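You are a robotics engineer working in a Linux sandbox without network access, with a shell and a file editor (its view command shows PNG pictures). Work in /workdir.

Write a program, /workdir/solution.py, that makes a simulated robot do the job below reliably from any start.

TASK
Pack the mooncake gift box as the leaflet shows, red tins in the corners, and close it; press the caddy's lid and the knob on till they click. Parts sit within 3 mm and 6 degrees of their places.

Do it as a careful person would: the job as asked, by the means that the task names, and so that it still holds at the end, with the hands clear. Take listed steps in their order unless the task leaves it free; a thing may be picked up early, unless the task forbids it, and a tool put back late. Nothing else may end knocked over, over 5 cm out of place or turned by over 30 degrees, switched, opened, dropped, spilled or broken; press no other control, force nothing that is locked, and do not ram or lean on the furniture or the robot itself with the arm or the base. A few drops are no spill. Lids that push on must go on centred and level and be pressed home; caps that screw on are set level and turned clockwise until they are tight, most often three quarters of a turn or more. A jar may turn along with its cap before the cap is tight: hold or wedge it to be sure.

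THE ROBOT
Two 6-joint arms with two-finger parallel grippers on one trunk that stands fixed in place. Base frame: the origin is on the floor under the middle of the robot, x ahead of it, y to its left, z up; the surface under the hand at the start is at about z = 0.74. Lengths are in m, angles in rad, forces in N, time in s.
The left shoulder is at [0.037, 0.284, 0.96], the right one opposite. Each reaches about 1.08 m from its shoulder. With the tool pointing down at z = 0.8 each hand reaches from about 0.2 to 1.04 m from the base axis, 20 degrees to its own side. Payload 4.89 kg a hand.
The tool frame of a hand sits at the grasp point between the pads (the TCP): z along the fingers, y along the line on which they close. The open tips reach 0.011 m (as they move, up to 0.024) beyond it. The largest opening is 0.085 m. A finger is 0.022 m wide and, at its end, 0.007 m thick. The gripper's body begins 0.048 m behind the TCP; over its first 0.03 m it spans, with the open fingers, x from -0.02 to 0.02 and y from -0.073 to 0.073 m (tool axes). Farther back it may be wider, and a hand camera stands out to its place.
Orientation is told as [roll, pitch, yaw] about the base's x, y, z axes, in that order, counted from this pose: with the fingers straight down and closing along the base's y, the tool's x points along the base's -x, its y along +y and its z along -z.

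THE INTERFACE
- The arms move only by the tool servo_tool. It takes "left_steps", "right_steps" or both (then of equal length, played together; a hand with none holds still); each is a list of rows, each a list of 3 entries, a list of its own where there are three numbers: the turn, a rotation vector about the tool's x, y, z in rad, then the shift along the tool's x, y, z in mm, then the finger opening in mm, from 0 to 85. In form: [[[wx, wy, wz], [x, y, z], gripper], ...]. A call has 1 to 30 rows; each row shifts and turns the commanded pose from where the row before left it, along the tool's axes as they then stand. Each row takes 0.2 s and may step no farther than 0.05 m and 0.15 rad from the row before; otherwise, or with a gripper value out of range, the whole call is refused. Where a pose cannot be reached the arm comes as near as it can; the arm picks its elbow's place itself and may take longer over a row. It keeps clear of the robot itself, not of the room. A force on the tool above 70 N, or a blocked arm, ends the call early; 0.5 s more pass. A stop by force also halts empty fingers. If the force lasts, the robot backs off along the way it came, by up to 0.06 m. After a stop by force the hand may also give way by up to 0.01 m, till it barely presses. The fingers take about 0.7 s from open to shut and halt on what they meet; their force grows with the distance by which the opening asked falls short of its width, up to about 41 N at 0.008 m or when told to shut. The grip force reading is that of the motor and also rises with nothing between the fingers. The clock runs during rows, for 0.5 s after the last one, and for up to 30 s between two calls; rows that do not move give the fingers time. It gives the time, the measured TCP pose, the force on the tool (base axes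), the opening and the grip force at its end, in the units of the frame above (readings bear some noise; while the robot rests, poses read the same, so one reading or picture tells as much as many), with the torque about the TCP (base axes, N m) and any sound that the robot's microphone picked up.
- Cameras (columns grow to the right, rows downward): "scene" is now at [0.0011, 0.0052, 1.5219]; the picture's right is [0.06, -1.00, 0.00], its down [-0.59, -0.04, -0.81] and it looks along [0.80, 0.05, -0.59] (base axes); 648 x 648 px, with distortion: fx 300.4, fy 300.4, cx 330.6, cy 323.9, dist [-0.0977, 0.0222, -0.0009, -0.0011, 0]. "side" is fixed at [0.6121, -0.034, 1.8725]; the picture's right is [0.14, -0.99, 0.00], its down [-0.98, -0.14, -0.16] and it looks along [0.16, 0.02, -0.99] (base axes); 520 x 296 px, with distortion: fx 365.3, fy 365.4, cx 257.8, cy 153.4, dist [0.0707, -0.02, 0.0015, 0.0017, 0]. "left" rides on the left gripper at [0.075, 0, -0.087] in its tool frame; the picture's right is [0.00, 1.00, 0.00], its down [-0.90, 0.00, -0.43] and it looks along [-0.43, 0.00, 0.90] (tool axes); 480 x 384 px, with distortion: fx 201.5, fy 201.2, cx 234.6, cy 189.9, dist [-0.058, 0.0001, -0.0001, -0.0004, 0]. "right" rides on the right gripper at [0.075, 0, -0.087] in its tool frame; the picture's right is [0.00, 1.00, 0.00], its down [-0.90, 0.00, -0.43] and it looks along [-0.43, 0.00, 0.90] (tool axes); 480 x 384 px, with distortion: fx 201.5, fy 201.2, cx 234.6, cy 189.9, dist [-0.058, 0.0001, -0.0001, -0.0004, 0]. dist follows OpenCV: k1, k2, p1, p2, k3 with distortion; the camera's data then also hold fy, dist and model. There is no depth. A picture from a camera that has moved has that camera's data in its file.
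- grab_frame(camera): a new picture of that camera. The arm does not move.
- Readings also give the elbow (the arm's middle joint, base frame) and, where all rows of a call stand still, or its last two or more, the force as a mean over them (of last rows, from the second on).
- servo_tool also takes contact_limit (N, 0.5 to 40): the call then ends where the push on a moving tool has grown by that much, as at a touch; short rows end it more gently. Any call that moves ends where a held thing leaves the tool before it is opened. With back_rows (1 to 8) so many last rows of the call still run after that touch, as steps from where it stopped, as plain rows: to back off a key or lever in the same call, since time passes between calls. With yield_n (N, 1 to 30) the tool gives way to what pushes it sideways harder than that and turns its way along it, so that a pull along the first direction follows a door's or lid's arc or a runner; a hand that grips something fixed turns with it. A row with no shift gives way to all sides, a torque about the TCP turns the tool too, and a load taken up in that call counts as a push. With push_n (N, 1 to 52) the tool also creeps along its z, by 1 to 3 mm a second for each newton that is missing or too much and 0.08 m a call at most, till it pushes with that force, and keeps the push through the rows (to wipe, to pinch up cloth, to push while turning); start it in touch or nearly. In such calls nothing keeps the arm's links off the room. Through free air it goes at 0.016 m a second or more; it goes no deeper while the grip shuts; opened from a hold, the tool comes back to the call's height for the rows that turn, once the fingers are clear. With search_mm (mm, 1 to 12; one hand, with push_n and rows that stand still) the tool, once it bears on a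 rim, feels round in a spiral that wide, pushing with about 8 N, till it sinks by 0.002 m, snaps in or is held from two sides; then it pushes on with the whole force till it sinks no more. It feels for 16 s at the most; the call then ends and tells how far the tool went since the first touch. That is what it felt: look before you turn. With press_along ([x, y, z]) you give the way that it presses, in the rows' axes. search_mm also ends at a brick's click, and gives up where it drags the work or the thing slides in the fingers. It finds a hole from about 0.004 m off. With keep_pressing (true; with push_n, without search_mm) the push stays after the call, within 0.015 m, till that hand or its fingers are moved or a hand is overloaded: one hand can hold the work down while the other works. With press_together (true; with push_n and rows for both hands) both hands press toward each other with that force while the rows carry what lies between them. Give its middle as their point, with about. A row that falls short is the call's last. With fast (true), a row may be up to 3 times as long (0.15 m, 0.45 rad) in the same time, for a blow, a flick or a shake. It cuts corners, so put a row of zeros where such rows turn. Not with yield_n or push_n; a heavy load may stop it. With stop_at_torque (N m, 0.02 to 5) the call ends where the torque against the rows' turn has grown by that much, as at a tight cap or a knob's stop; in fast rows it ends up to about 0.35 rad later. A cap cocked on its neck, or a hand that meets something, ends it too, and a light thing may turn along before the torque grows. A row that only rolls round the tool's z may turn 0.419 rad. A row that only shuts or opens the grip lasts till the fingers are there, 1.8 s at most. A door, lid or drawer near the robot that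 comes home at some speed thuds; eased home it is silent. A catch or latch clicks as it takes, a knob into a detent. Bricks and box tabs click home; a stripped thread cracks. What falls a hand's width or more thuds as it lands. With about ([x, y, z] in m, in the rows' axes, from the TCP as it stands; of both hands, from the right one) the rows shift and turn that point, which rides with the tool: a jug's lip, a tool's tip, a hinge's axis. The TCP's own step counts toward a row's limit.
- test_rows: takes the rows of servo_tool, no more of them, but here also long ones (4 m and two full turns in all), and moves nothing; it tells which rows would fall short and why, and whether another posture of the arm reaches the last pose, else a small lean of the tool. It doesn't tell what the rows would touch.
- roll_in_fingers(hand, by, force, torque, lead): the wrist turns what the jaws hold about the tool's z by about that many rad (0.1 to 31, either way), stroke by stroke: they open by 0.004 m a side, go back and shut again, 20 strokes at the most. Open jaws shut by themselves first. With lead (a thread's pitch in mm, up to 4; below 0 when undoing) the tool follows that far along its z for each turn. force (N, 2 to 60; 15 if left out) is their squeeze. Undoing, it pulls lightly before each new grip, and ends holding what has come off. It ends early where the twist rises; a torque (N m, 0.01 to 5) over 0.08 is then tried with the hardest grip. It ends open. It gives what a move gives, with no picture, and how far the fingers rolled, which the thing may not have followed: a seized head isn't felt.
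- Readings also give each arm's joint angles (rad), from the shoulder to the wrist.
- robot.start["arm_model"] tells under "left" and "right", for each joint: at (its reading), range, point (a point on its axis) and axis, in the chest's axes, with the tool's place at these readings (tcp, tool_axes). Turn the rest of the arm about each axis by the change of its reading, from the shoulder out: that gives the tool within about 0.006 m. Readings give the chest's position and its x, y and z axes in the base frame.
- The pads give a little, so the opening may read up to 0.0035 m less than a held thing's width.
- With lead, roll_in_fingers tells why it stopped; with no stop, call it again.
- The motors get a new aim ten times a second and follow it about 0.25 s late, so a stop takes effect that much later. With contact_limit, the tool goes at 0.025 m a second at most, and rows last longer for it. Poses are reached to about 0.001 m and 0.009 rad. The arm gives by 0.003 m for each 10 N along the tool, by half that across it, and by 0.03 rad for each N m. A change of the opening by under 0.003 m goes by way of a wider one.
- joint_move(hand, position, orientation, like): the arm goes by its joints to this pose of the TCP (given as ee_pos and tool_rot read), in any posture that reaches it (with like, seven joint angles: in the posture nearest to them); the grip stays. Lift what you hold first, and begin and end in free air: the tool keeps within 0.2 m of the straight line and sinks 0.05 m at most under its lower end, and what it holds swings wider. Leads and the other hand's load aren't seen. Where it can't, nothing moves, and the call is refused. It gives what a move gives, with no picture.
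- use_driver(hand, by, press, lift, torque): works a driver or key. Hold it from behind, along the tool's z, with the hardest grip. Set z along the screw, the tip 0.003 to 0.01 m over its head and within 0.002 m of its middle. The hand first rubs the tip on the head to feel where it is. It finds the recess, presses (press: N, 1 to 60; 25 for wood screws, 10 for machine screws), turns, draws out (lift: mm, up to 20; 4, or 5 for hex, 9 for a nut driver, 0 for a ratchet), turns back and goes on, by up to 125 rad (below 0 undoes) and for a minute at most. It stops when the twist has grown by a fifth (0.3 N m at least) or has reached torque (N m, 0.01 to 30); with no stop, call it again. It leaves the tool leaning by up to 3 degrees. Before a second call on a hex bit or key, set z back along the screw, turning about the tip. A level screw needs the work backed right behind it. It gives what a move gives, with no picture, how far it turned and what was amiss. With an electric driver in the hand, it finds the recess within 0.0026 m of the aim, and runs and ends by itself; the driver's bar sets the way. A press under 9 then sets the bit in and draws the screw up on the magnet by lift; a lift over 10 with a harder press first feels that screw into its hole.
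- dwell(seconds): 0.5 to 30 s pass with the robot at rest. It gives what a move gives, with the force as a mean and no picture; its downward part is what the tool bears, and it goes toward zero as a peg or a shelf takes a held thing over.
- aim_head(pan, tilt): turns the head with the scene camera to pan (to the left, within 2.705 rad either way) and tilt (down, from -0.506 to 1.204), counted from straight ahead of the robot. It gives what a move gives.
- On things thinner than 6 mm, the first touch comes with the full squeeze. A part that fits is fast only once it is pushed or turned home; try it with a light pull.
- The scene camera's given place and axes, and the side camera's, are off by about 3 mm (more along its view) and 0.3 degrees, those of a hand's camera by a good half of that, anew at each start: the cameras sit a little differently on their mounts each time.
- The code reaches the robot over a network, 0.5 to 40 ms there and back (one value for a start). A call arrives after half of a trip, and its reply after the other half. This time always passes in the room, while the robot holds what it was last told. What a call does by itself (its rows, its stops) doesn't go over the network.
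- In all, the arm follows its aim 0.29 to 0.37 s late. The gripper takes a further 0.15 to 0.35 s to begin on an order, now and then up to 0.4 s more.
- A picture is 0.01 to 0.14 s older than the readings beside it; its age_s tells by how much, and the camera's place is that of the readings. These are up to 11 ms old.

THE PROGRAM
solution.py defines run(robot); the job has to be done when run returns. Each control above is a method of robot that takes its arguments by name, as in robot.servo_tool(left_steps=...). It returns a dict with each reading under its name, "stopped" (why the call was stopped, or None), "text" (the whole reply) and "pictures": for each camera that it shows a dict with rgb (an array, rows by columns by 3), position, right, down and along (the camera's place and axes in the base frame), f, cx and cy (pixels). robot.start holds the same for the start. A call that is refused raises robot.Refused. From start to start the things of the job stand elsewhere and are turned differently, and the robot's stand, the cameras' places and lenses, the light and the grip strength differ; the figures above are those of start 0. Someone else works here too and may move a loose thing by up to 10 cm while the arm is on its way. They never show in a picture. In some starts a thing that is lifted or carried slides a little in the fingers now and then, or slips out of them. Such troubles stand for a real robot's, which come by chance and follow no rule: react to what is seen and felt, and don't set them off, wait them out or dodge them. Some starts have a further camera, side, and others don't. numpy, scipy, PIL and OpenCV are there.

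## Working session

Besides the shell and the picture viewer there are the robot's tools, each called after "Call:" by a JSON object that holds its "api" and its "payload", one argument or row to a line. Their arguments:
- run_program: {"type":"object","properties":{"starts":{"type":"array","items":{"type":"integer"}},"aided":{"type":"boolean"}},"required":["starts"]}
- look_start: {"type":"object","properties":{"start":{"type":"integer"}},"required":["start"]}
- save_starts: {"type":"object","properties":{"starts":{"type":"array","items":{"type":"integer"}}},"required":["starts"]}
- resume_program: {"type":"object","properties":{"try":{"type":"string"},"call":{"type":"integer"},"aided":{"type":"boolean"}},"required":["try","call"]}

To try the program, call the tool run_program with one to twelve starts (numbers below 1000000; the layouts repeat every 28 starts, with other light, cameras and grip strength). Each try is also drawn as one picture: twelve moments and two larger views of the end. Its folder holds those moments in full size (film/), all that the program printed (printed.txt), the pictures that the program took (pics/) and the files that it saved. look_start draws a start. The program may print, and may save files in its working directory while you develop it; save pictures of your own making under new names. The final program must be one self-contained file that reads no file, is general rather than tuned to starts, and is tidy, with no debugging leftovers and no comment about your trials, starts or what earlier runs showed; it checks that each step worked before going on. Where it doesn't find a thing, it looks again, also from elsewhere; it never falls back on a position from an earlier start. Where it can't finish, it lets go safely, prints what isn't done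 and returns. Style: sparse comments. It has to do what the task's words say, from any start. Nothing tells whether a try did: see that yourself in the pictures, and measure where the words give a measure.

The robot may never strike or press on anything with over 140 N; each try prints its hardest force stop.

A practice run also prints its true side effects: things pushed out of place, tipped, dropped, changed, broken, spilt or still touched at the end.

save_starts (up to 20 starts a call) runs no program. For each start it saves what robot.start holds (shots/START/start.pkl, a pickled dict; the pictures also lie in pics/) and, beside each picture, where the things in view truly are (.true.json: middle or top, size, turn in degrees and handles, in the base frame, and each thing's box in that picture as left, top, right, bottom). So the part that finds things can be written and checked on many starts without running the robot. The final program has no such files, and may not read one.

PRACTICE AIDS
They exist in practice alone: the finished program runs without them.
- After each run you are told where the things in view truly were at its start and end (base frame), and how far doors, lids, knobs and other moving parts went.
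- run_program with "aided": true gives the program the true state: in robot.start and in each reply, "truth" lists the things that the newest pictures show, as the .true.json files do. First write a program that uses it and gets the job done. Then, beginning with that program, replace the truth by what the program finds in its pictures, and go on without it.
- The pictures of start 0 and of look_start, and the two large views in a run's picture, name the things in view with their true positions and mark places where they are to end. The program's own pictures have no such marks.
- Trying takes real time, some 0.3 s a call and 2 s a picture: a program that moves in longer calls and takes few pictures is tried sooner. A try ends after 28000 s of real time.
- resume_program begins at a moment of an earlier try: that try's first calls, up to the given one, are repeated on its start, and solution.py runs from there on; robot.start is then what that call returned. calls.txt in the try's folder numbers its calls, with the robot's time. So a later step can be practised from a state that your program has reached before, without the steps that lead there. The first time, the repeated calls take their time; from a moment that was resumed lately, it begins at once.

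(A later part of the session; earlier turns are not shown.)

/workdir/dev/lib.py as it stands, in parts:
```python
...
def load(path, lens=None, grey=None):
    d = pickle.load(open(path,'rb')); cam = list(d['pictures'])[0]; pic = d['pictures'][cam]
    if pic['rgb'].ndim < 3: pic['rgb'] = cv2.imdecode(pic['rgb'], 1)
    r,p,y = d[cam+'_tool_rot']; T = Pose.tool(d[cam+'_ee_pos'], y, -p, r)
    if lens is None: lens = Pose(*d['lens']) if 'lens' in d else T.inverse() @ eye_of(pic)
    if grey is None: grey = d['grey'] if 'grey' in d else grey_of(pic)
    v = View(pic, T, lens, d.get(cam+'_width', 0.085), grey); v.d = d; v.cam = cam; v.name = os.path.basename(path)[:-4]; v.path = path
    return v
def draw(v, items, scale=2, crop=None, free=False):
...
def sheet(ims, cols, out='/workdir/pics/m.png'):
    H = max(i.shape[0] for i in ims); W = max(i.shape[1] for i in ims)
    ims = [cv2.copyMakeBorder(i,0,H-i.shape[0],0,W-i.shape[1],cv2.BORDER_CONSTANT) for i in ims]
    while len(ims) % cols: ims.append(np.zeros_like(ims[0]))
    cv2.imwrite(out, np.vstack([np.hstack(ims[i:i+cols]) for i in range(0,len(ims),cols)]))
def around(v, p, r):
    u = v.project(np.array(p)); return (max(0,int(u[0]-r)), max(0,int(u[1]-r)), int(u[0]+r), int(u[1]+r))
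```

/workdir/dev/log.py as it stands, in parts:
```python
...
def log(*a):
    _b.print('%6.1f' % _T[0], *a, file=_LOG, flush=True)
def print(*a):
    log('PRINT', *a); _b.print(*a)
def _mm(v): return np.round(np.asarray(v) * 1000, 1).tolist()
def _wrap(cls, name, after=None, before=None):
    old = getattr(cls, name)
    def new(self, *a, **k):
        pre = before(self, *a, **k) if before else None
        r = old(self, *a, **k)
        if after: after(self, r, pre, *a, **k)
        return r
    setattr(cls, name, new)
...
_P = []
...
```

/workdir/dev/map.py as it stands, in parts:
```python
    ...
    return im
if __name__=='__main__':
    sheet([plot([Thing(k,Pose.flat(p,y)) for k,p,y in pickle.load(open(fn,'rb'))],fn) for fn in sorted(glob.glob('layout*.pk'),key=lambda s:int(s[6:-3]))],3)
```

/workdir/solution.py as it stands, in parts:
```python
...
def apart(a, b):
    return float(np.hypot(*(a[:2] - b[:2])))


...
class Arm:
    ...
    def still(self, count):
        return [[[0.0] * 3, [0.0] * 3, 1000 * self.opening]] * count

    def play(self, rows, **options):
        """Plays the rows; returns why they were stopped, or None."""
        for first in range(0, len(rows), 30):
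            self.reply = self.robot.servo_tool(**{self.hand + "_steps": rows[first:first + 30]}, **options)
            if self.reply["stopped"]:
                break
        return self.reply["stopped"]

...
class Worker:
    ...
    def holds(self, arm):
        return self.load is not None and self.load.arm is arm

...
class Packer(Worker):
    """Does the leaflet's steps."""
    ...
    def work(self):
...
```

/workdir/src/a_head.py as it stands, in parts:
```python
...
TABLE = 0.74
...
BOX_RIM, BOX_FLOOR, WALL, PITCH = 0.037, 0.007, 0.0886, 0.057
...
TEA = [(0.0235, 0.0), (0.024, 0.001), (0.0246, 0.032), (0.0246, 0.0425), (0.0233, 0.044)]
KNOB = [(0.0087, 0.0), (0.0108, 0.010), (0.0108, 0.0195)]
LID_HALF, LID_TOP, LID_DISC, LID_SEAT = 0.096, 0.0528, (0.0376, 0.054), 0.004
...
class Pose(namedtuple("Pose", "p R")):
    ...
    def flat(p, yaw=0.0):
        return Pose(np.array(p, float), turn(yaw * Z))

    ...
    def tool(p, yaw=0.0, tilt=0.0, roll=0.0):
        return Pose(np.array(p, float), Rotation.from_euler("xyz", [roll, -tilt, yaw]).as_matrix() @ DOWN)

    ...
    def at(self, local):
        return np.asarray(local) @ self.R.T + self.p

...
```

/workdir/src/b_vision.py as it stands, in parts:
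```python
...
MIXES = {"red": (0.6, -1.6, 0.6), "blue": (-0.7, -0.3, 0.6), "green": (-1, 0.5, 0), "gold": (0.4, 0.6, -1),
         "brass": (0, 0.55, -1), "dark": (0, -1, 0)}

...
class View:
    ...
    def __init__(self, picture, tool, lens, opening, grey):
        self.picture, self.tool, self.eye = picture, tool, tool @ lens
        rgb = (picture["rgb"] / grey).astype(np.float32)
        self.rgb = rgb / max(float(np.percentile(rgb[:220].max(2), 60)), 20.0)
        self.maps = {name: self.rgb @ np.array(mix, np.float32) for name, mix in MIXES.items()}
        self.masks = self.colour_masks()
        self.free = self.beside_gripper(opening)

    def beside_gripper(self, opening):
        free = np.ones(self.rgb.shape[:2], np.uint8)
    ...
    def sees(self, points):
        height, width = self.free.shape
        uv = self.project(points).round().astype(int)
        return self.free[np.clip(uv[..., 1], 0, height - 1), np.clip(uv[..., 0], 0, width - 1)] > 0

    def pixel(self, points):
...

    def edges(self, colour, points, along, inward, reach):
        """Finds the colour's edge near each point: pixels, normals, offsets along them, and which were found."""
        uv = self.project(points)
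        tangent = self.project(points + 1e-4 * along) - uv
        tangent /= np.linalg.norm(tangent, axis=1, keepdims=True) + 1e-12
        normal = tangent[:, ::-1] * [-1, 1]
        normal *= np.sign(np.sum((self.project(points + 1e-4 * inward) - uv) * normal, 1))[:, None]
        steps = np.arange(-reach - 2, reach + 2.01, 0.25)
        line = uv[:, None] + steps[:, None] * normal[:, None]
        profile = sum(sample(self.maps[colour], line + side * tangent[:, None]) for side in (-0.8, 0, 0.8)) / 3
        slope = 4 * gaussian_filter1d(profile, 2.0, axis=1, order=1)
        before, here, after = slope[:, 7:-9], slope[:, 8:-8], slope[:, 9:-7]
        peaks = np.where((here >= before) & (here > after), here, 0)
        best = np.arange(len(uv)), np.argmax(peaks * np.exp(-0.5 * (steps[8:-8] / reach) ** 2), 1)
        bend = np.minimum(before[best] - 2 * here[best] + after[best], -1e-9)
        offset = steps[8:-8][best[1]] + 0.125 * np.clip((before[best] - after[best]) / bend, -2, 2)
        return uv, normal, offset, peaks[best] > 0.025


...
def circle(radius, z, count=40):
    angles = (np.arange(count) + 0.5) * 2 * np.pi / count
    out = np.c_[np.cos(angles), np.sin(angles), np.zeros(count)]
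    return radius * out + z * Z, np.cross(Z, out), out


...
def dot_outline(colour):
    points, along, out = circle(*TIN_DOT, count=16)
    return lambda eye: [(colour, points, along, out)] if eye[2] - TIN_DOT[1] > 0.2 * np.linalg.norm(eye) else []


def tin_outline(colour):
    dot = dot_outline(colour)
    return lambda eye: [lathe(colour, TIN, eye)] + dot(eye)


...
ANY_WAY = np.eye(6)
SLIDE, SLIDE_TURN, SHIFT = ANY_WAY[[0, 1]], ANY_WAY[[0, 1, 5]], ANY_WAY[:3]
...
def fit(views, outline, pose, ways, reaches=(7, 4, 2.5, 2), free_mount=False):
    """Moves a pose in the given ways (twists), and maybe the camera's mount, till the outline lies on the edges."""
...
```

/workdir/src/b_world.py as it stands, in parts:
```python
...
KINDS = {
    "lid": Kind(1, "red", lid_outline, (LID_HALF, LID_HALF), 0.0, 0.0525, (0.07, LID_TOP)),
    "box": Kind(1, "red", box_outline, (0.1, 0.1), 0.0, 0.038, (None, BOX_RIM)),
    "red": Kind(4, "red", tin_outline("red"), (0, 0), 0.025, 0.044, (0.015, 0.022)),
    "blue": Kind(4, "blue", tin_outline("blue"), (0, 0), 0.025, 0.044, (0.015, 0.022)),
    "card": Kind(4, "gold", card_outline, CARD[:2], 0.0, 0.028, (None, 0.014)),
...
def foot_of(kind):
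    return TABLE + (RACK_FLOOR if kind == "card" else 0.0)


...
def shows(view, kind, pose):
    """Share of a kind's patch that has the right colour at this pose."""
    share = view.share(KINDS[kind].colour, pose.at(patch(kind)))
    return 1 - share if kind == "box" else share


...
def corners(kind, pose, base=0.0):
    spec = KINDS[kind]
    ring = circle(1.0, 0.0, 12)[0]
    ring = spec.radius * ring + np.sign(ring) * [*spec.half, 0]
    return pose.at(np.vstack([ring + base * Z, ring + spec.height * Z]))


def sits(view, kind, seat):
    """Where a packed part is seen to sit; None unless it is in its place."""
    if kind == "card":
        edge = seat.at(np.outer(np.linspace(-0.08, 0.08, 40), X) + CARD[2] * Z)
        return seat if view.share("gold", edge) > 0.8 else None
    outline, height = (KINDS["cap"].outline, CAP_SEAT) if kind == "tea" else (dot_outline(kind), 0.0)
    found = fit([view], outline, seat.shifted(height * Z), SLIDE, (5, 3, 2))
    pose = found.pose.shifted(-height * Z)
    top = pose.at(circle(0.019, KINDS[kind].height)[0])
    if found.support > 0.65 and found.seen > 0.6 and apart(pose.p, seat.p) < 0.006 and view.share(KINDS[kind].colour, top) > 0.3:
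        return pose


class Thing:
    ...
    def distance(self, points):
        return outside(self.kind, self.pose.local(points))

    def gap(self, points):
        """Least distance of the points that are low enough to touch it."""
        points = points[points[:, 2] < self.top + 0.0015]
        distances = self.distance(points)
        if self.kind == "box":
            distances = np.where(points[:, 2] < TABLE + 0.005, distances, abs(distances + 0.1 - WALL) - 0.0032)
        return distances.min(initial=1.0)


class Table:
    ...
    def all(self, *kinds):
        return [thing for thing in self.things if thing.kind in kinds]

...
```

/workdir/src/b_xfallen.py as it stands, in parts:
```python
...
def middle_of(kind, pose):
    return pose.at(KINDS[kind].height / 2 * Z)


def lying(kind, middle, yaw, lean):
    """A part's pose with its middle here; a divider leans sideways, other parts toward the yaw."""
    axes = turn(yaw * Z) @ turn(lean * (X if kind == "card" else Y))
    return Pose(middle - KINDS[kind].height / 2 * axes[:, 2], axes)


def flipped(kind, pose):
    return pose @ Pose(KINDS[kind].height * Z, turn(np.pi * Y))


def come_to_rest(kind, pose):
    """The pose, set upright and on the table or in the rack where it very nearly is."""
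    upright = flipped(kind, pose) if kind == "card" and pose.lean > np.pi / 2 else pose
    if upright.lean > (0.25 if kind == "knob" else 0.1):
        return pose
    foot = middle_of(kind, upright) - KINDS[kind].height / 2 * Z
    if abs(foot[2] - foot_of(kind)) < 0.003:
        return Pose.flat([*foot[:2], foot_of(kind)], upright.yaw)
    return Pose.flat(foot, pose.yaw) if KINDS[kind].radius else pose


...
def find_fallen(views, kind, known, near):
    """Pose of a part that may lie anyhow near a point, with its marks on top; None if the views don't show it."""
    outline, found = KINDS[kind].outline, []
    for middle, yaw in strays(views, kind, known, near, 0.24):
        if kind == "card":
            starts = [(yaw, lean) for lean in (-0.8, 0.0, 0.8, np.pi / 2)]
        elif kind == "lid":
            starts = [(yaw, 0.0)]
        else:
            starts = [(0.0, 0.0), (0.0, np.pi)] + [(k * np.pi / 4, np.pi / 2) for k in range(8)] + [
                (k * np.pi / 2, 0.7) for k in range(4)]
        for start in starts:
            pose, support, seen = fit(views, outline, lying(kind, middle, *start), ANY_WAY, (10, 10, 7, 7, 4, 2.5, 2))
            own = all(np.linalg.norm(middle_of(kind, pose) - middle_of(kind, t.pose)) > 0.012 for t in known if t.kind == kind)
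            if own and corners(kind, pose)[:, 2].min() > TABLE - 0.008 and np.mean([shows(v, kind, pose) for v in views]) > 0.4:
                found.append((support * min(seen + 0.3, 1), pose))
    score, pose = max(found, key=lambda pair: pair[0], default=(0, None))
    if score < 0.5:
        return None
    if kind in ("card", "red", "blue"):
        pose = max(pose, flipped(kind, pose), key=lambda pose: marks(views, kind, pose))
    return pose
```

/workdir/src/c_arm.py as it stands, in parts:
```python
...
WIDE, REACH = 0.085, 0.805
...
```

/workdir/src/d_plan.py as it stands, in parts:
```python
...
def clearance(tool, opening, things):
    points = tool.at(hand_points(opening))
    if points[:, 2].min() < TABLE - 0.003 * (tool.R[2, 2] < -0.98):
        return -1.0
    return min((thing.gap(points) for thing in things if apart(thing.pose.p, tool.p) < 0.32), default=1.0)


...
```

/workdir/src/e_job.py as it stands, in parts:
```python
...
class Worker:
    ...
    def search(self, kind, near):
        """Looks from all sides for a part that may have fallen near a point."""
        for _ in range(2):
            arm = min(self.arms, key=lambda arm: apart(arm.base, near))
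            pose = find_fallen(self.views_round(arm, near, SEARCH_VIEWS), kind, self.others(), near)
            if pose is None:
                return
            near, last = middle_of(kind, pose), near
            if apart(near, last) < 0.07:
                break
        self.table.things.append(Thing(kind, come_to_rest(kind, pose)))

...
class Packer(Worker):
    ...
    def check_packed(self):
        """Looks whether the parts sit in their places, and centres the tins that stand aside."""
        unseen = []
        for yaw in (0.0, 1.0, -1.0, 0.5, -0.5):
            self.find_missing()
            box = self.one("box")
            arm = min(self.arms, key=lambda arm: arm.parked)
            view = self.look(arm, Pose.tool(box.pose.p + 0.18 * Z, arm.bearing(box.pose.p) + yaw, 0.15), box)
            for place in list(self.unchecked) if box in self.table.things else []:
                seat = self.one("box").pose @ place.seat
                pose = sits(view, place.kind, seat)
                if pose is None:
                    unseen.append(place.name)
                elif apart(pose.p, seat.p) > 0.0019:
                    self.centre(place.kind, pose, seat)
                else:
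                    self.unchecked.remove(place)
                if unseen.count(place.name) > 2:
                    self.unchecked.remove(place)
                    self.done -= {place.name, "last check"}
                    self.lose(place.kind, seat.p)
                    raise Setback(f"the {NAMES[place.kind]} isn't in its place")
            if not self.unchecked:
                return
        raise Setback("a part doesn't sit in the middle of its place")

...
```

```bash
cd /workdir && python - <<'E'
import re
p='src/b_vision.py'; s=open(p).read()
s=s.replace('''"brass": (0, 0.55, -1), "dark": (0, -1, 0)}''','''"brass": (0, 0.55, -1), "jade": (-1, 1.5, -0.5), "dark": (0, -1, 0)}''')
s=s.replace('''def tin_outline(colour):''','''def cap_top_outline(eye):
    points, along, out = circle(*CAP_TOP)
    return [("jade", points, along, -out)]


def tin_outline(colour):''')
open(p,'w').write(s)
p='src/a_head.py'; s=open(p).read()
s=s.replace('''KNOB = [''','''CAP_TOP = (0.0244, 0.043)
KNOB = [''')
open(p,'w').write(s)
p='src/b_world.py'; s=open(p).read()
old=s[s.index('    outline, height = (KINDS["cap"].outline'):s.index('    top = pose.at(circle(0.019')]
s=s.replace(old,'''    found = fit([view], cap_top_outline if kind == "tea" else dot_outline(kind), seat, SLIDE, (5, 3, 2))
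    pose = found.pose
''')
open(p,'w').write(s)
E
grep -n "BAD" runs/019_*/log.txt | grep -v tea; grep -n "inhand" runs/01[89]_*/log.txt | grep -v "rot \[-\?0.0, -\?0.0, -\?0.0\]" | grep -v " card \| lid " | cut -c1-170
```

```text
runs/019_start4/log.txt:228: 785.7    check v091 red BAD
runs/019_start8/log.txt:246: 839.6    check v096 red BAD
runs/018_start0/log.txt:98: 358.5    inhand v050 red d [1.9, 0.1, -0.6] rot [-0.0, 5.7, 0.0] sup 1.00 seen 0.67 w 49.5
runs/018_start0/log.txt:122: 433.1    inhand v058 blue d [1.0, 0.0, -0.5] rot [0.1, 47.1, 0.0] sup 0.91 seen 0.77 w 49.3
runs/018_start0/log.txt:134: 470.1    inhand v062 blue d [2.1, 0.4, -0.5] rot [0.0, 20.4, -0.1] sup 1.00 seen 0.73 w 49.7
runs/018_start0/log.txt:147: 509.8    inhand v067 blue d [0.4, -0.0, -3.8] rot [-0.0, 3.1, -0.0] sup 0.98 seen 0.72 w 49.3
runs/018_start0/log.txt:203: 673.7    inhand v090 knob d [-3.3, 0.1, 2.0] rot [-0.5, 254.6, -0.0] sup 1.00 seen 0.48 w 21.6
runs/018_start0/log.txt:204: 676.3    inhand v091 knob d [-3.7, -0.1, 1.9] rot [-0.6, 307.0, 0.0] sup 1.00 seen 0.48 w 21.6
runs/018_start1/log.txt:63: 289.6    inhand v040 red d [2.0, 0.1, -0.2] rot [-0.0, 15.8, 0.0] sup 1.00 seen 0.73 w 49.5
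runs/018_start1/log.txt:64: 291.9    inhand v041 red d [0.1, -0.0, -0.1] rot [-0.0, 5.9, 0.0] sup 0.84 seen 0.73 w 49.1
runs/018_start1/log.txt:148: 538.2    inhand v069 blue d [0.8, 0.0, -7.7] rot [-0.0, 1.4, 0.0] sup 1.00 seen 0.66 w 48.7
runs/018_start1/log.txt:185: 639.4    inhand v079 knob d [-2.0, 0.1, 1.0] rot [-0.3, 190.8, 0.4] sup 1.00 seen 0.48 w 21.8
runs/018_start1/log.txt:186: 642.2    inhand v080 knob d [-1.5, 0.0, -0.4] rot [-0.5, 290.2, 0.6] sup 1.00 seen 0.48 w 21.8
runs/018_start5/log.txt:70: 341.5    inhand v049 red d [2.5, -0.2, -0.8] rot [-0.0, 9.7, -0.0] sup 0.90 seen 0.68 w 49.5
runs/018_start5/log.txt:82: 378.5    inhand v053 red d [2.6, 0.3, -1.0] rot [0.0, 11.2, -0.1] sup 1.00 seen 0.70 w 49.6
runs/018_start5/log.txt:130: 538.2    inhand v069 blue d [1.5, 0.6, -1.0] rot [0.2, 50.9, -0.0] sup 0.93 seen 0.72 w 49.2
runs/018_start5/log.txt:131: 541.7    inhand v070 blue d [0.3, 0.0, 0.4] rot [-0.1, -30.8, 0.0] sup 0.81 seen 0.72 w 49.2
runs/018_start6/log.txt:191: 655.3    inhand v081 knob d [-2.1, 0.1, 1.3] rot [-0.0, 171.6, -0.5] sup 1.00 seen 0.50 w 22.0
runs/018_start7/log.txt:88: 347.6    inhand v049 red d [-0.0, -0.0, -0.1] rot [0.0, 10.5, 0.0] sup 0.87 seen 0.78 w 49.5
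runs/018_start7/log.txt:185: 619.2    inhand v079 knob d [-2.4, -0.3, 1.1] rot [-0.4, 198.2, 0.6] sup 0.91 seen 0.46 w 22.0
runs/018_start7/log.txt:186: 621.5    inhand v080 knob d [-3.5, -0.4, 1.9] rot [-0.6, 314.7, 0.9] sup 1.00 seen 0.48 w 22.0
runs/018_start9/log.txt:124: 452.3    inhand v061 blue d [-0.0, 0.1, -0.6] rot [0.1, 40.0, -0.1] sup 0.91 seen 0.75 w 49.5
runs/018_start9/log.txt:185: 619.9    inhand v079 knob d [-2.4, 0.1, 0.8] rot [-0.4, 229.7, -1.6] sup 1.00 seen 0.48 w 22.1
runs/018_start9/log.txt:186: 622.6    inhand v080 knob d [-1.8, 0.3, 0.3] rot [-0.4, 207.5, -1.5] sup 1.00 seen 0.48 w 21.8
runs/019_start2/log.txt:96: 411.7    inhand v049 red d [-0.1, -0.1, -1.0] rot [0.1, 45.7, -0.0] sup 0.82 seen 0.73 w 49.7
runs/019_start4/log.txt:132: 527.0    inhand v065 blue d [-0.4, -0.2, 0.4] rot [-0.1, 36.3, -0.0] sup 0.96 seen 0.77 w 48.9
runs/019_start4/log.txt:248: 841.6    inhand v101 tea d [2.2, -2.7, 6.7] rot [-0.9, -399.9, 0.0] sup 0.70 seen 0.71 w 50.1
runs/019_start8/log.txt:69: 301.6    inhand v040 red d [0.7, 0.1, 0.1] rot [-0.0, 11.0, 0.0] sup 0.83 seen 0.77 w 49.3
runs/019_start8/log.txt:83: 346.1    inhand v045 red d [-0.0, 0.1, -0.4] rot [-0.1, 17.5, -0.1] sup 0.82 seen 0.67 w 49.4
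runs/019_start8/log.txt:212: 751.3    inhand v088 tea d [-2.0, 3.0, -1.0] rot [-0.2, 77.8, -0.3] sup 0.74 seen 0.83 w 49.7
runs/019_start8/log.txt:277: 948.5    inhand v107 tea d [-0.3, 3.7, -1.8] rot [-0.0, 34.5, -0.1] sup 0.74 seen 0.83 w 49.4
```

```bash
cd /workdir && cat > dev/t2.py <<'E'
exec(open('/workdir/dev/lib.py').read())
ims=[]
for run,n in (('019_start2',49),('019_start4',65),('019_start4',101),('019_start8',88),('019_start8',107),('019_start8',45)):
    v=load('runs/%s/v%03d.pkl'%(run,n))
    k,p,R=v.d['load']; pose=v.tool@Pose(p,R)
    ims.append(draw(v,[(k,pose)],scale=3,crop=(160,170,320,330)))
sheet(ims,3)
ims=[]
for run,n in (('019_start4',91),('019_start8',96),('019_start4',32)):
    v=load('runs/%s/v%03d.pkl'%(run,n))
    ims.append(draw(v,[(k,Pose(p,R)) for k,p,R in v.d['packed']+v.d['things'] if k=='red'],scale=1.3,free=True))
sheet(ims,3,'/workdir/pics/m2.png')
E
python dev/t2.py; sed -n 215,260p runs/019_start4/log.txt | cut -c1-180; grep -n GONE runs/019_*/log.txt
```

```text
 763.5    feel 4 asked -74.1 went [1.1, 1.0, -73.3] False F [0.1, -0.9, 0.1] T [-0.03, 0.03, -0.03]
 767.2    grip 14.0 -> 21.5 25.8
 770.3    inhand v089 knob d [-0.0, -0.0, 1.0] rot [-0.0, -0.0, -0.0] sup 1.00 seen 0.52 w 21.5
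 772.8    inhand v090 knob d [0.0, -0.0, -0.0] rot [0.0, 0.0, 0.0] sup 1.00 seen 0.52 w 21.5
 772.8    see v090 lid [923.6, 202.1] d [4.3, 3.9] dyaw 2.7 
 773.9    grip 0.0 -> 21.5 26.3
 780.7   !! left stopped in row 9 (left hand): the force on the tool changed by as much as was asked; the commanded pose now lies on the row's line, as far along as the tool got ['
 780.7    feel 3 asked -24.0 went [-0.7, 0.1, -17.9] True F [-0.2, 0.1, -0.5] T [-0.01, -0.04, 0.01]
 780.7    lower left 1.7 off [-0.7, -0.4] rot [0.0, 2.0, 3.5]
 782.0    grip 29.0 -> 29.6 0.1
 783.0 STEP check_all []
 785.7    see v091 box [897.9, -61.6] d [-0.0, -0.5] dyaw -0.2 
 785.7    check v091 red [-1.1, 0.3]
 785.7    check v091 red BAD
 785.7    check v091 red [-0.7, 0.6]
 785.7    check v091 red [0.0, -0.4]
 785.7    check v091 blue [-0.3, 1.6]
 785.7    check v091 blue [-0.8, -0.2]
 785.7    check v091 blue [-0.6, -0.0]
 785.7    check v091 blue [-0.3, -0.0]
 785.7    check v091 tea BAD
 788.8    see v092 box [898.2, -61.6] d [0.3, 0.1] dyaw -1.0 
 788.8    check v092 red [0.3, 0.0]
 788.8    check v092 tea BAD
 793.5    see v093 box [897.8, -61.3] d [-0.4, 0.3] dyaw 1.1 
 793.5    check v093 tea BAD
 793.5 PRINT Setback: the closed caddy isn't in its place.
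 820.9   FALLEN v099 tea near [897.8, -61.3, 747.0] ('at', [894.6, -59.8, 772.0], 'axis', [0.16, -0.09, 0.98])
 820.9   DO relocate
 820.9  pick tea right tilt 0.2 cost 0.60 grip [-2.0, 0.0, 56.3] 49.4
 829.7    see v100 tea [891.2, -57.8] d [0.0, 0.0] dyaw 0.0 
 834.9    feel 4 asked -73.9 went [-5.8, 11.5, -74.1] False F [0.5, 0.4, 0.2] T [0.0, -0.03, 0.04]
 838.6    grip 41.4 -> 50.1 26.1
 841.6    inhand v101 tea d [2.2, -2.7, 6.7] rot [-0.9, -399.9, 0.0] sup 0.70 seen 0.71 w 50.1
 850.5    feel 4 asked -58.0 went [1.0, -0.3, -33.3] True F [-0.2, -0.1, 0.8] T [0.02, 0.01, -0.01]
 850.5    lower left 16.3 off [1.2, -0.6] rot [-0.9, 0.2, 2.8]
 852.0    grip 56.4 -> 56.9 0.1
 853.1   DID put_down [740.0, -60.0, 740.0] lean 0.00
 874.9   FALLEN v107 tea near [740.0, -60.0, 740.0] ('at', [741.8, -60.6, 761.9], 'axis', [0.01, -0.0, 1.0])
 874.9 STEP pack ['closed caddy']
 874.9  pick tea right tilt 0.1 cost 0.36 grip [-1.0, 0.0, 55.5] 49.4
 884.3    see v108 tea [741.8, -60.7] d [-0.0, -0.0] dyaw 0.0 
 889.5    feel 4 asked -73.7 went [-0.2, 0.3, -73.9] False F [0.9, 1.0, -0.1] T [-0.02, 0.03, 0.03]
 891.5    grip 41.4 -> 49.5 26.7
 894.6    inhand v109 tea d [0.3, -0.3, 0.6] rot [-0.0, 0.0, 0.0] sup 1.00 seen 0.71 w 49.5
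 896.9    inhand v110 tea d [0.2, -0.0, -0.1] rot [-0.0, -0.0, 0.0] sup 0.97 seen 0.71 w 49.5
runs/019_start4/log.txt:42: 246.2    GONE v032 red [893.7, -225.0]
```

View /workdir/pics/m.png

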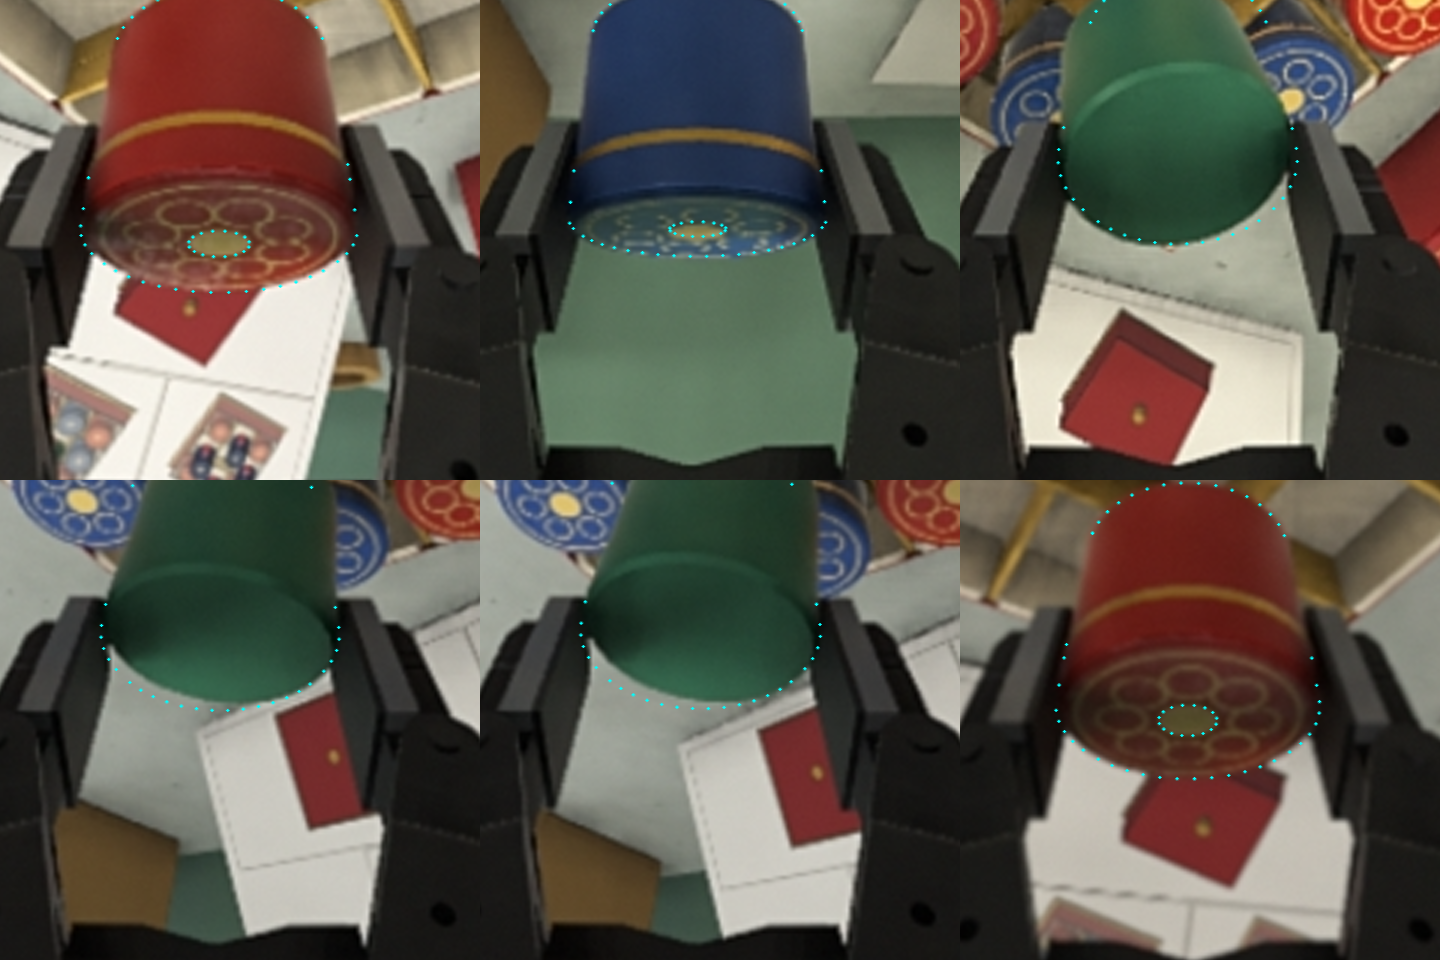

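View /workdir/pics/m2.png

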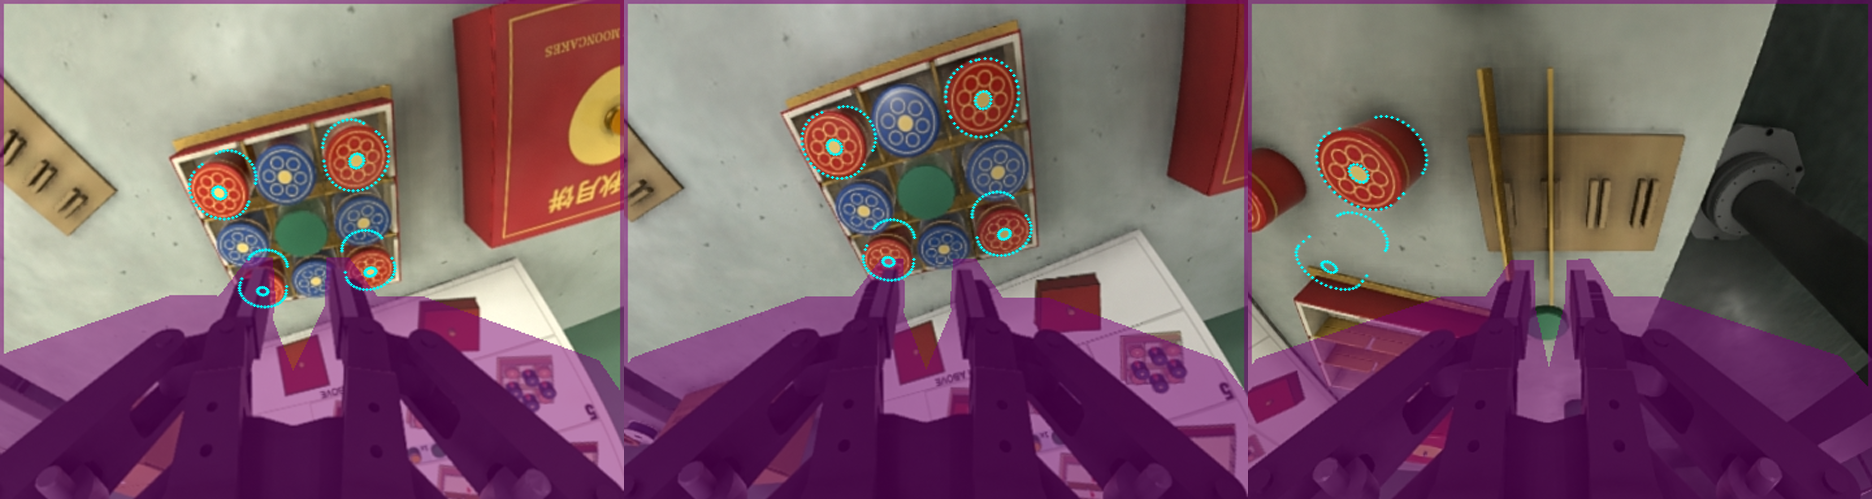

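```bash
cd /workdir && sed -n 1,60p runs/019_start4/log.txt | cut -c1-330
```

```text
  27.3 survey to v008 [('lid', 0.92, 0.2), ('box', 0.91, -0.06), ('red', 0.89, -0.23), ('red', 0.84, -0.3), ('red', 0.97, -0.34), ('red', 1.03, -0.53), ('blue', 0.93, -0.49), ('blue', 1.09, -0.38), ('blue', 0.76, -0.44), ('blue', 0.77, -0.57), ('card', 0.69, -0.27), ('card', 0.72, -0.27), ('card', 0.76, -0.27), ('card', 0.65, -0
  27.3 STEP calibrate []
  74.1 STEP calibrate []
 102.0 STEP insert_divider ['divider 1']
 111.3  pick card right tilt 0.1 cost 0.22 grip [-1.3, 0.0, 37.5] 2.0
 118.0    see v022 card [688.0, -269.9] d [1.1, -0.4] dyaw 1.3 
 123.3    feel 4 asked -74.1 went [-0.2, 0.3, -73.3] False F [0.5, 0.3, -0.1] T [0.01, 0.0, -0.01]
 127.7    grip -6.0 -> 2.3 21.2
 130.7    inhand v023 card d [0.1, -0.1, 0.0] rot [-0.0, -0.0, 0.9] sup 1.00 seen 0.44 w 2.3
 134.7    inhand v024 card d [-0.2, -0.1, -0.0] rot [0.0, -0.0, -2.1] sup 1.00 seen 0.44 w 2.3
 134.7    see v024 box [910.4, -49.8] d [-0.0, -0.1] dyaw 1.3 
 141.1    feel 3 asked -12.0 went [0.5, -0.1, -12.1] False F [0.3, 0.2, -0.2] T [0.0, 0.04, 0.0]
 141.1    lower left 0.2 off [0.5, -0.4] rot [3.9, -1.0, -1.1]
 147.7    rock True [-1.5, -0.3, 22.4] yaw -1.1 F [ 0.6 -1.1 -0.1] T -0.00
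 150.3    feel 7 asked -26.0 went [0.2, -0.2, -22.5] True F [0.2, -0.1, 0.8] T [0.0, 0.1, 0.04]
 151.7    grip 18.0 -> 18.1 0.1
 154.9    see v025 box [909.2, -49.8] d [-1.2, 0.0] dyaw -3.2 
 154.9    check v025 card [0.0, 0.0]
 154.9 STEP insert_divider ['divider 2']
 159.3  pick card right tilt 0.2 cost 0.32 grip [-2.6, 0.0, 38.2] 2.0
 166.0    see v027 card [652.0, -271.5] d [0.9, 0.1] dyaw 0.6 
 171.2    feel 4 asked -73.4 went [-0.3, 1.3, -72.9] False F [0.4, 0.8, -0.3] T [0.01, 0.01, 0.03]
 177.3    grip -6.0 -> 2.5 21.6
 180.3    inhand v028 card d [-0.1, -0.4, 0.0] rot [0.0, -0.0, 0.8] sup 1.00 seen 0.43 w 2.5
 184.2    inhand v029 card d [-0.0, -0.1, 0.0] rot [-0.0, -0.0, -1.3] sup 1.00 seen 0.43 w 2.5
 184.2    see v029 box [909.5, -50.0] d [0.4, -0.2] dyaw 1.9 
 192.2    feel 3 asked -12.0 went [0.6, -0.3, -11.8] False F [-0.5, -0.7, 1.0] T [-0.01, 0.01, 0.03]
 192.2    lower left 0.3 off [0.6, -0.7] rot [3.9, -5.0, -2.1]
 201.7    rock True [-1.6, -0.8, 21.3] yaw -0.8 F [ 0.3  0.  -0.1] T -0.00
 204.6    feel 7 asked -26.0 went [0.1, 0.1, -21.4] True F [-0.2, 0.3, 0.6] T [0.02, -0.04, 0.0]
 205.9    grip 18.0 -> 17.8 0.0
 209.1    see v030 box [907.6, -51.1] d [-2.0, -1.1] dyaw 3.0 
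 209.1    check v030 card [0.0, 0.0]
 209.1 STEP insert_divider ['divider 3']
 209.1   DO shift_box
 224.4    see v031 box [907.2, -50.4] d [-0.3, 0.8] dyaw 1.1 
 229.6    feel 4 asked -74.1 went [-0.8, 0.9, -73.6] False F [-0.3, -0.8, -0.6] T [-0.01, 0.01, -0.01]
 235.7    grip -1.5 -> 5.7 26.2
 240.5    grip 22.5 -> 22.9 0.1
 241.8  pick card right tilt 0.2 cost 0.43 grip [-2.6, 0.0, 38.2] 2.0
 246.2    see v032 card [725.0, -267.7] d [-0.4, -0.1] dyaw -1.9 
 246.2    GONE v032 red [893.7, -225.0]
 251.5    feel 4 asked -73.7 went [0.1, 0.0, -73.4] False F [-0.3, 0.7, 0.2] T [-0.01, 0.0, -0.03]
 257.5    grip -6.0 -> 2.6 21.3
 260.6    inhand v033 card d [0.1, -0.4, 0.0] rot [0.0, 0.0, 0.6] sup 1.00 seen 0.43 w 2.6
 283.1    inhand v038 card d [0.0, -0.0, 0.0] rot [-0.2, 0.0, 0.8] sup 1.00 seen 0.43 w 2.6
 285.9    inhand v039 card d [0.0, 0.0, 0.0] rot [-0.1, 0.0, 0.4] sup 1.00 seen 0.43 w 2.6
 288.2    inhand v040 card d [-0.0, -0.2, -0.0] rot [-0.2, 0.0, -3.7] sup 0.84 seen 0.43 w 2.6
 291.0    inhand v041 card d [0.1, 0.2, -0.0] rot [0.2, -0.0, 3.2] sup 1.00 seen 0.43 w 2.6
 291.0 survey to v041 [('lid', 0.92, 0.2), ('box', 0.9, -0.06), ('red', 0.84, -0.3), ('red', 0.97, -0.34), ('red', 1.03, -0.53), ('blue', 0.93, -0.49), ('blue', 1.09, -0.38), ('blue', 0.76, -0.44), ('blue', 0.77, -0.57), ('card', 0.76, -0.27), ('caddy', 0.66, 0.11), ('cap', 0.72, -0.12), ('knob', 0.8, 0.36), ('rack', 0.71, -0.27
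 295.8    inhand v042 card d [-0.1, 0.0, 0.0] rot [-0.0, 0.0, -0.1] sup 0.87 seen 0.43 w 2.6
 295.8    see v042 box [897.8, -61.0] d [-0.1, 0.1] dyaw 1.1 
 300.7    feel 3 asked -12.0 went [0.2, -0.3, -11.3] False F [-0.2, 0.6, -0.1] T [-0.03, -0.03, 0.02]
 300.7    lower left 0.3 off [-0.5, -0.9] rot [-2.2, 2.0, 0.7]
 308.8    rock True [-0.3, -0.0, 21.3] yaw 0.2 F [-1.5 -0.6  0.4] T 0.05
 311.3    feel 7 asked -26.0 went [0.0, 0.1, -21.5] False F [-0.9, -0.2, 6.8] T [-0.13, 0.11, -0.03]
 313.0    grip 18.0 -> 18.1 0.1
 317.1    see v043 box [897.0, -61.6] d [-0.9, -0.6] dyaw 0.3 
 317.1    check v043 card [0.0, 0.0]
 317.1 STEP insert_divider ['divider 4']
```

```bash
cd /workdir && grep survey runs/019_start4/log.txt | head -2 | cut -c330-; grep "see v... red" runs/019_start4/log.txt; sed -n 1,3p runs/019_start4/calls.txt; ls runs/019_start4/film
```

```text
0.28), ('caddy', 0.66, 0.11), ('cap', 0.72, -0.12), ('knob', 0.8, 0.36)]
7), ('red', 0.94, -0.28)]
 367.0    see v048 red [1026.6, -524.6] d [1.2, 2.2] dyaw 0.0 
 406.1    see v052 red [840.7, -301.0] d [-0.2, -0.8] dyaw 0.0 
 445.1    see v056 red [972.7, -340.1] d [-0.3, -0.6] dyaw 0.0 
 476.1    see v060 red [944.4, -279.6] d [0.1, 0.0] dyaw 0.0 
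1 1.8 s servo_tool
2 4.3 s servo_tool
3 4.3 s grab_frame
00_0s.png
01_61s.png
02_88s.png
03_135s.png
04_171s.png
05_253s.png
06_317s.png
07_440s.png
08_545s.png
09_758s.png
10_892s.png
11_998s.png
```

```bash
cd /workdir && python - <<'E'
def edit(p, *pairs):
    s=open(p).read()
    for a,b in zip(pairs[::2],pairs[1::2]):
        assert s.count(a)==1,(p,a,s.count(a))
        s=s.replace(a,b)
    open(p,'w').write(s)
open('dev/ed.py','w').write('''def edit(p, *pairs):
    p='/workdir/src/'+p if '/' not in p else p
    s=open(p).read()
    for a,b in zip(pairs[::2],pairs[1::2]):
        assert s.count(a)==1,(p,a,s.count(a))
        s=s.replace(a,b)
    open(p,'w').write(s)
''')
edit('src/b_vision.py',
'''        self.free = self.beside_gripper(opening)
''','''        self.free = self.beside_gripper(opening)
        self.screens = []
''',
'''        return self.free[np.clip(uv[..., 1], 0, height - 1), np.clip(uv[..., 0], 0, width - 1)] > 0
''','''        free = self.free[np.clip(uv[..., 1], 0, height - 1), np.clip(uv[..., 0], 0, width - 1)] > 0
        if self.screens:
            rays = (self.eye.p - points) / np.linalg.norm(self.eye.p - points, axis=-1, keepdims=True)
            probes = points + np.multiply.outer(np.arange(0.003, 0.06, 0.003), rays)
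            free &= np.min([thing.gaps(probes) for thing in self.screens], axis=(0, 1)) > 0.0005
        return free
''',
'''    def edges(self, colour''','''    def past(self, things):
        """The view without the points that lie behind these things."""
        view = copy.copy(self)
        view.screens = things
        return view

    def edges(self, colour''')
edit('src/b_world.py',
'''    def gap(self, points):
        """Least distance of the points that are low enough to touch it."""
        points = points[points[:, 2] < self.top + 0.0015]
        distances = self.distance(points)
        if self.kind == "box":
            distances = np.where(points[:, 2] < TABLE + 0.005, distances, abs(distances + 0.1 - WALL) - 0.0032)
        return distances.min(initial=1.0)
''','''    def gaps(self, points):
        """Distances of the points from it; those that are too high to touch it count as far."""
        distances = self.distance(points)
        if self.kind == "box":
            distances = np.where(points[..., 2] < TABLE + 0.005, distances, abs(distances + 0.1 - WALL) - 0.0032)
        return np.where(points[..., 2] < self.top + 0.0015, distances, 1.0)
''')
edit('src/d_plan.py','thing.gap(points) for','thing.gaps(points).min() for')
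edit('src/b_xfallen.py',
'''    """The pose, set upright and on the table or in the rack where it very nearly is."""
    upright = flipped(kind, pose) if kind == "card" and pose.lean > np.pi / 2 else pose
    if upright.lean > (0.25 if kind == "knob" else 0.1):
        return pose
    foot = middle_of(kind, upright) - KINDS[kind].height / 2 * Z
    if abs(foot[2] - foot_of(kind)) < 0.003:
        return Pose.flat([*foot[:2], foot_of(kind)], upright.yaw)
    return Pose.flat(foot, pose.yaw) if KINDS[kind].radius else pose
''','''    """The pose, set upright and on the table, in the rack or in the box where it very nearly is."""
    upright = flipped(kind, pose) if kind == "card" and pose.lean > np.pi / 2 else pose
    foot = middle_of(kind, upright) - KINDS[kind].height / 2 * Z
    level = min([foot_of(kind)] + [TABLE + BOX_FLOOR] * (kind != "card"), key=lambda level: abs(foot[2] - level))
    if abs(foot[2] - level) < 0.003 and upright.lean < (0.25 if KINDS[kind].radius else 0.1):
        return Pose.flat([*foot[:2], level], upright.yaw)
    return Pose.flat(foot, pose.yaw) if KINDS[kind].radius and pose.lean < 0.06 else pose
''',
'''        for start in starts:
            pose, support, seen = fit(views, outline, lying(kind, middle, *start), ANY_WAY, (10, 10, 7, 7, 4, 2.5, 2))
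            own = all(np.linalg.norm(middle_of(kind, pose) - middle_of(kind, t.pose)) > 0.012 for t in known if t.kind == kind)
            if own and corners(kind, pose)[:, 2].min() > TABLE - 0.008 and np.mean([shows(v, kind, pose) for v in views]) > 0.4:
                found.append((support * min(seen + 0.3, 1), pose))
''','''        screens = [thing for thing in known if thing.kind != "rack" and thing.distance(middle) < 0.07]
        screened = [view.past(screens) for view in views]
        for start in starts:
            pose = fit(views, outline, lying(kind, middle, *start), ANY_WAY, (10, 10, 7)).pose
            if np.mean([shows(view, kind, pose) for view in views]) < 0.25:
                continue
            pose, support, seen = fit(screened, outline, pose, ANY_WAY, (7, 5, 4, 2.5, 2))
            own = all(np.linalg.norm(middle_of(kind, pose) - middle_of(kind, t.pose)) > 0.012 for t in known if t.kind == kind)
            if own and corners(kind, pose)[:, 2].min() > TABLE - 0.008 and np.mean([shows(v, kind, pose) for v in views]) > 0.4:
                found.append((support * min(seen + 0.3, 1), pose))
''')
edit('src/e_job.py',
'''            arm = min(self.arms, key=lambda arm: arm.parked)
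''','''            arm = min(self.arms, key=lambda arm: arm.parked)
            arm.opening = WIDE
''',
'''                if pose is None:
                    unseen.append(place.name)
''','''                if pose is None:
                    unseen += [place.name] * bool(view.sees(seat.at(KINDS[place.kind].height * Z)))
''')
E
cat > dev/ff.py <<'E'
# replays find_fallen on saved inputs: python dev/ff.py run fNNN [...]
exec(open('/workdir/dev/lib.py').read())
import time
def replay(run, n):
    kind, ns, known, near = pickle.load(open('/workdir/runs/%s/f%03d.pkl' % (run, int(n)), 'rb'))
    views = [load('/workdir/runs/%s/v%03d.pkl' % (run, k)) for k in ns]
    known = [Thing(k, Pose(p, R)) for k, p, R in known]
    t = time.time(); pose = find_fallen(views, kind, known, near)
    print(run, n, kind, pose and (np.round(middle_of(kind, pose) * 1000, 1), np.round(pose.R[:, 2], 2), np.round(pose.R[:, 0], 2)), '%.1fs' % (time.time() - t))
    return kind, views, known, near, pose
if __name__ == '__main__':
    ims = []
    for n in sys.argv[2:]:
        kind, views, known, near, pose = replay(sys.argv[1], n)
        c = middle_of(kind, pose) if pose else np.r_[near[:2], 0.77]
        r = 40 if pose and KINDS[kind].radius else 100
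        ims += [cv2.resize(draw(v, [(kind, pose)] if pose else [], scale=4 if r < 50 else 2, crop=around(v, c, r)), (300, 300)) for v in views]
    sheet(ims, 6)
E
ls runs/019_*/f*.pkl; python dev/ff.py 019_start4 99; python dev/ff.py 019_start8 86 105
```

```text
runs/019_start4/f099.pkl
runs/019_start4/f107.pkl
runs/019_start8/f086.pkl
runs/019_start8/f105.pkl
019_start4 99 tea (array([896.2, -61.4, 770.5]), array([0.06, 0.02, 1.  ]), array([ 1.  ,  0.  , -0.06])) 5.1s
019_start8 86 tea (array([891.6,  26.3, 771.7]), array([0.15, 0.07, 0.99]), array([ 0.99, -0.01, -0.15])) 5.1s
019_start8 105 tea (array([893.4,  26.4, 771.2]), array([0.08, 0.05, 1.  ]), array([ 1.  , -0.01, -0.07])) 5.1s
```

```bash
cd /workdir && python - <<'E'
exec(open('dev/ed.py').read())
edit('b_xfallen.py','''    foot = middle_of(kind, upright) - KINDS[kind].height / 2 * Z
''','''    foot = upright.at(KINDS[kind].height * Z) - KINDS[kind].height * Z
''')
E
cat > dev/drop.py <<'E'


# ======== development harness: opens the fingers on the way, to practise the recovery
_rng = None
_go = Arm.go
_state = {'step': None, 'todo': None}
def _go_drop(arm, *goals, stride=0.04, rest=2):
    w = _P[0]; todo = _state['todo']
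    if todo is not None and w.holds(arm) and apart(arm.pose.p, goals[-1].p) > 0.012:
        if todo > 1:
            _state['todo'] = todo - 1.0
        else:
            _state['todo'] = None
            rows = arm.rows(goals, stride) + arm.still(3)
            k = max(0, int(todo * (len(rows) - 3)) - 2)
            rows = rows[:k + 3]
            for r in range(k, len(rows)): rows[r] = [rows[r][0], rows[r][1], min(85.0, 1000 * arm.width + 9)]
            arm.play(rows); arm.play([[[0.0] * 3, [0.0] * 3, rows[-1][2]]] * 3)
            log('  DROP', w.load.kind, _mm(w.load.pose.p))
            arm.play(arm.still(5))
            return 'dropped'
    return _go(arm, *goals, stride=stride, rest=rest)
Arm.go = _go_drop
def _arm_drop(s, *a):
    name = next((getattr(x, 'name', x) for x in a if isinstance(x, (str, Place))), 'lid')
    _state['todo'] = _state['plan'].pop(name, None)
for _n in 'insert_divider pack press_on close_box'.split():
    _wrap(Packer, _n, None, _arm_drop)
def run(robot):
    rng = np.random.default_rng(int(abs(robot.start['left_ee_pos'][0]) * 1e4) + SEED)
    _state['plan'] = DROPS(rng)
    log('PLAN', {k: round(float(v), 2) for k, v in _state['plan'].items()})
    Packer(robot).work()
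E
cat > dev/mkd.sh <<'E'
cd /workdir; (cat src/*.py dev/log.py dev/drop.py; echo "SEED = ${2:-0}"; echo "DROPS = lambda rng: $1") > solution.py; python -m py_compile solution.py; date
E
sh dev/mkd.sh "{**{'red tin %d' % k: rng.uniform(0.3, 1.9) for k in (1, 3)}, **{'blue tin %d' % k: rng.uniform(0.5, 1.9) for k in (1, 4)}}"; tail -3 solution.py
```

```text
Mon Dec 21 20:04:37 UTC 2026
    Packer(robot).work()
SEED = 0
DROPS = lambda rng: {**{'red tin %d' % k: rng.uniform(0.3, 1.9) for k in (1, 3)}, **{'blue tin %d' % k: rng.uniform(0.5, 1.9) for k in (1, 4)}}
```

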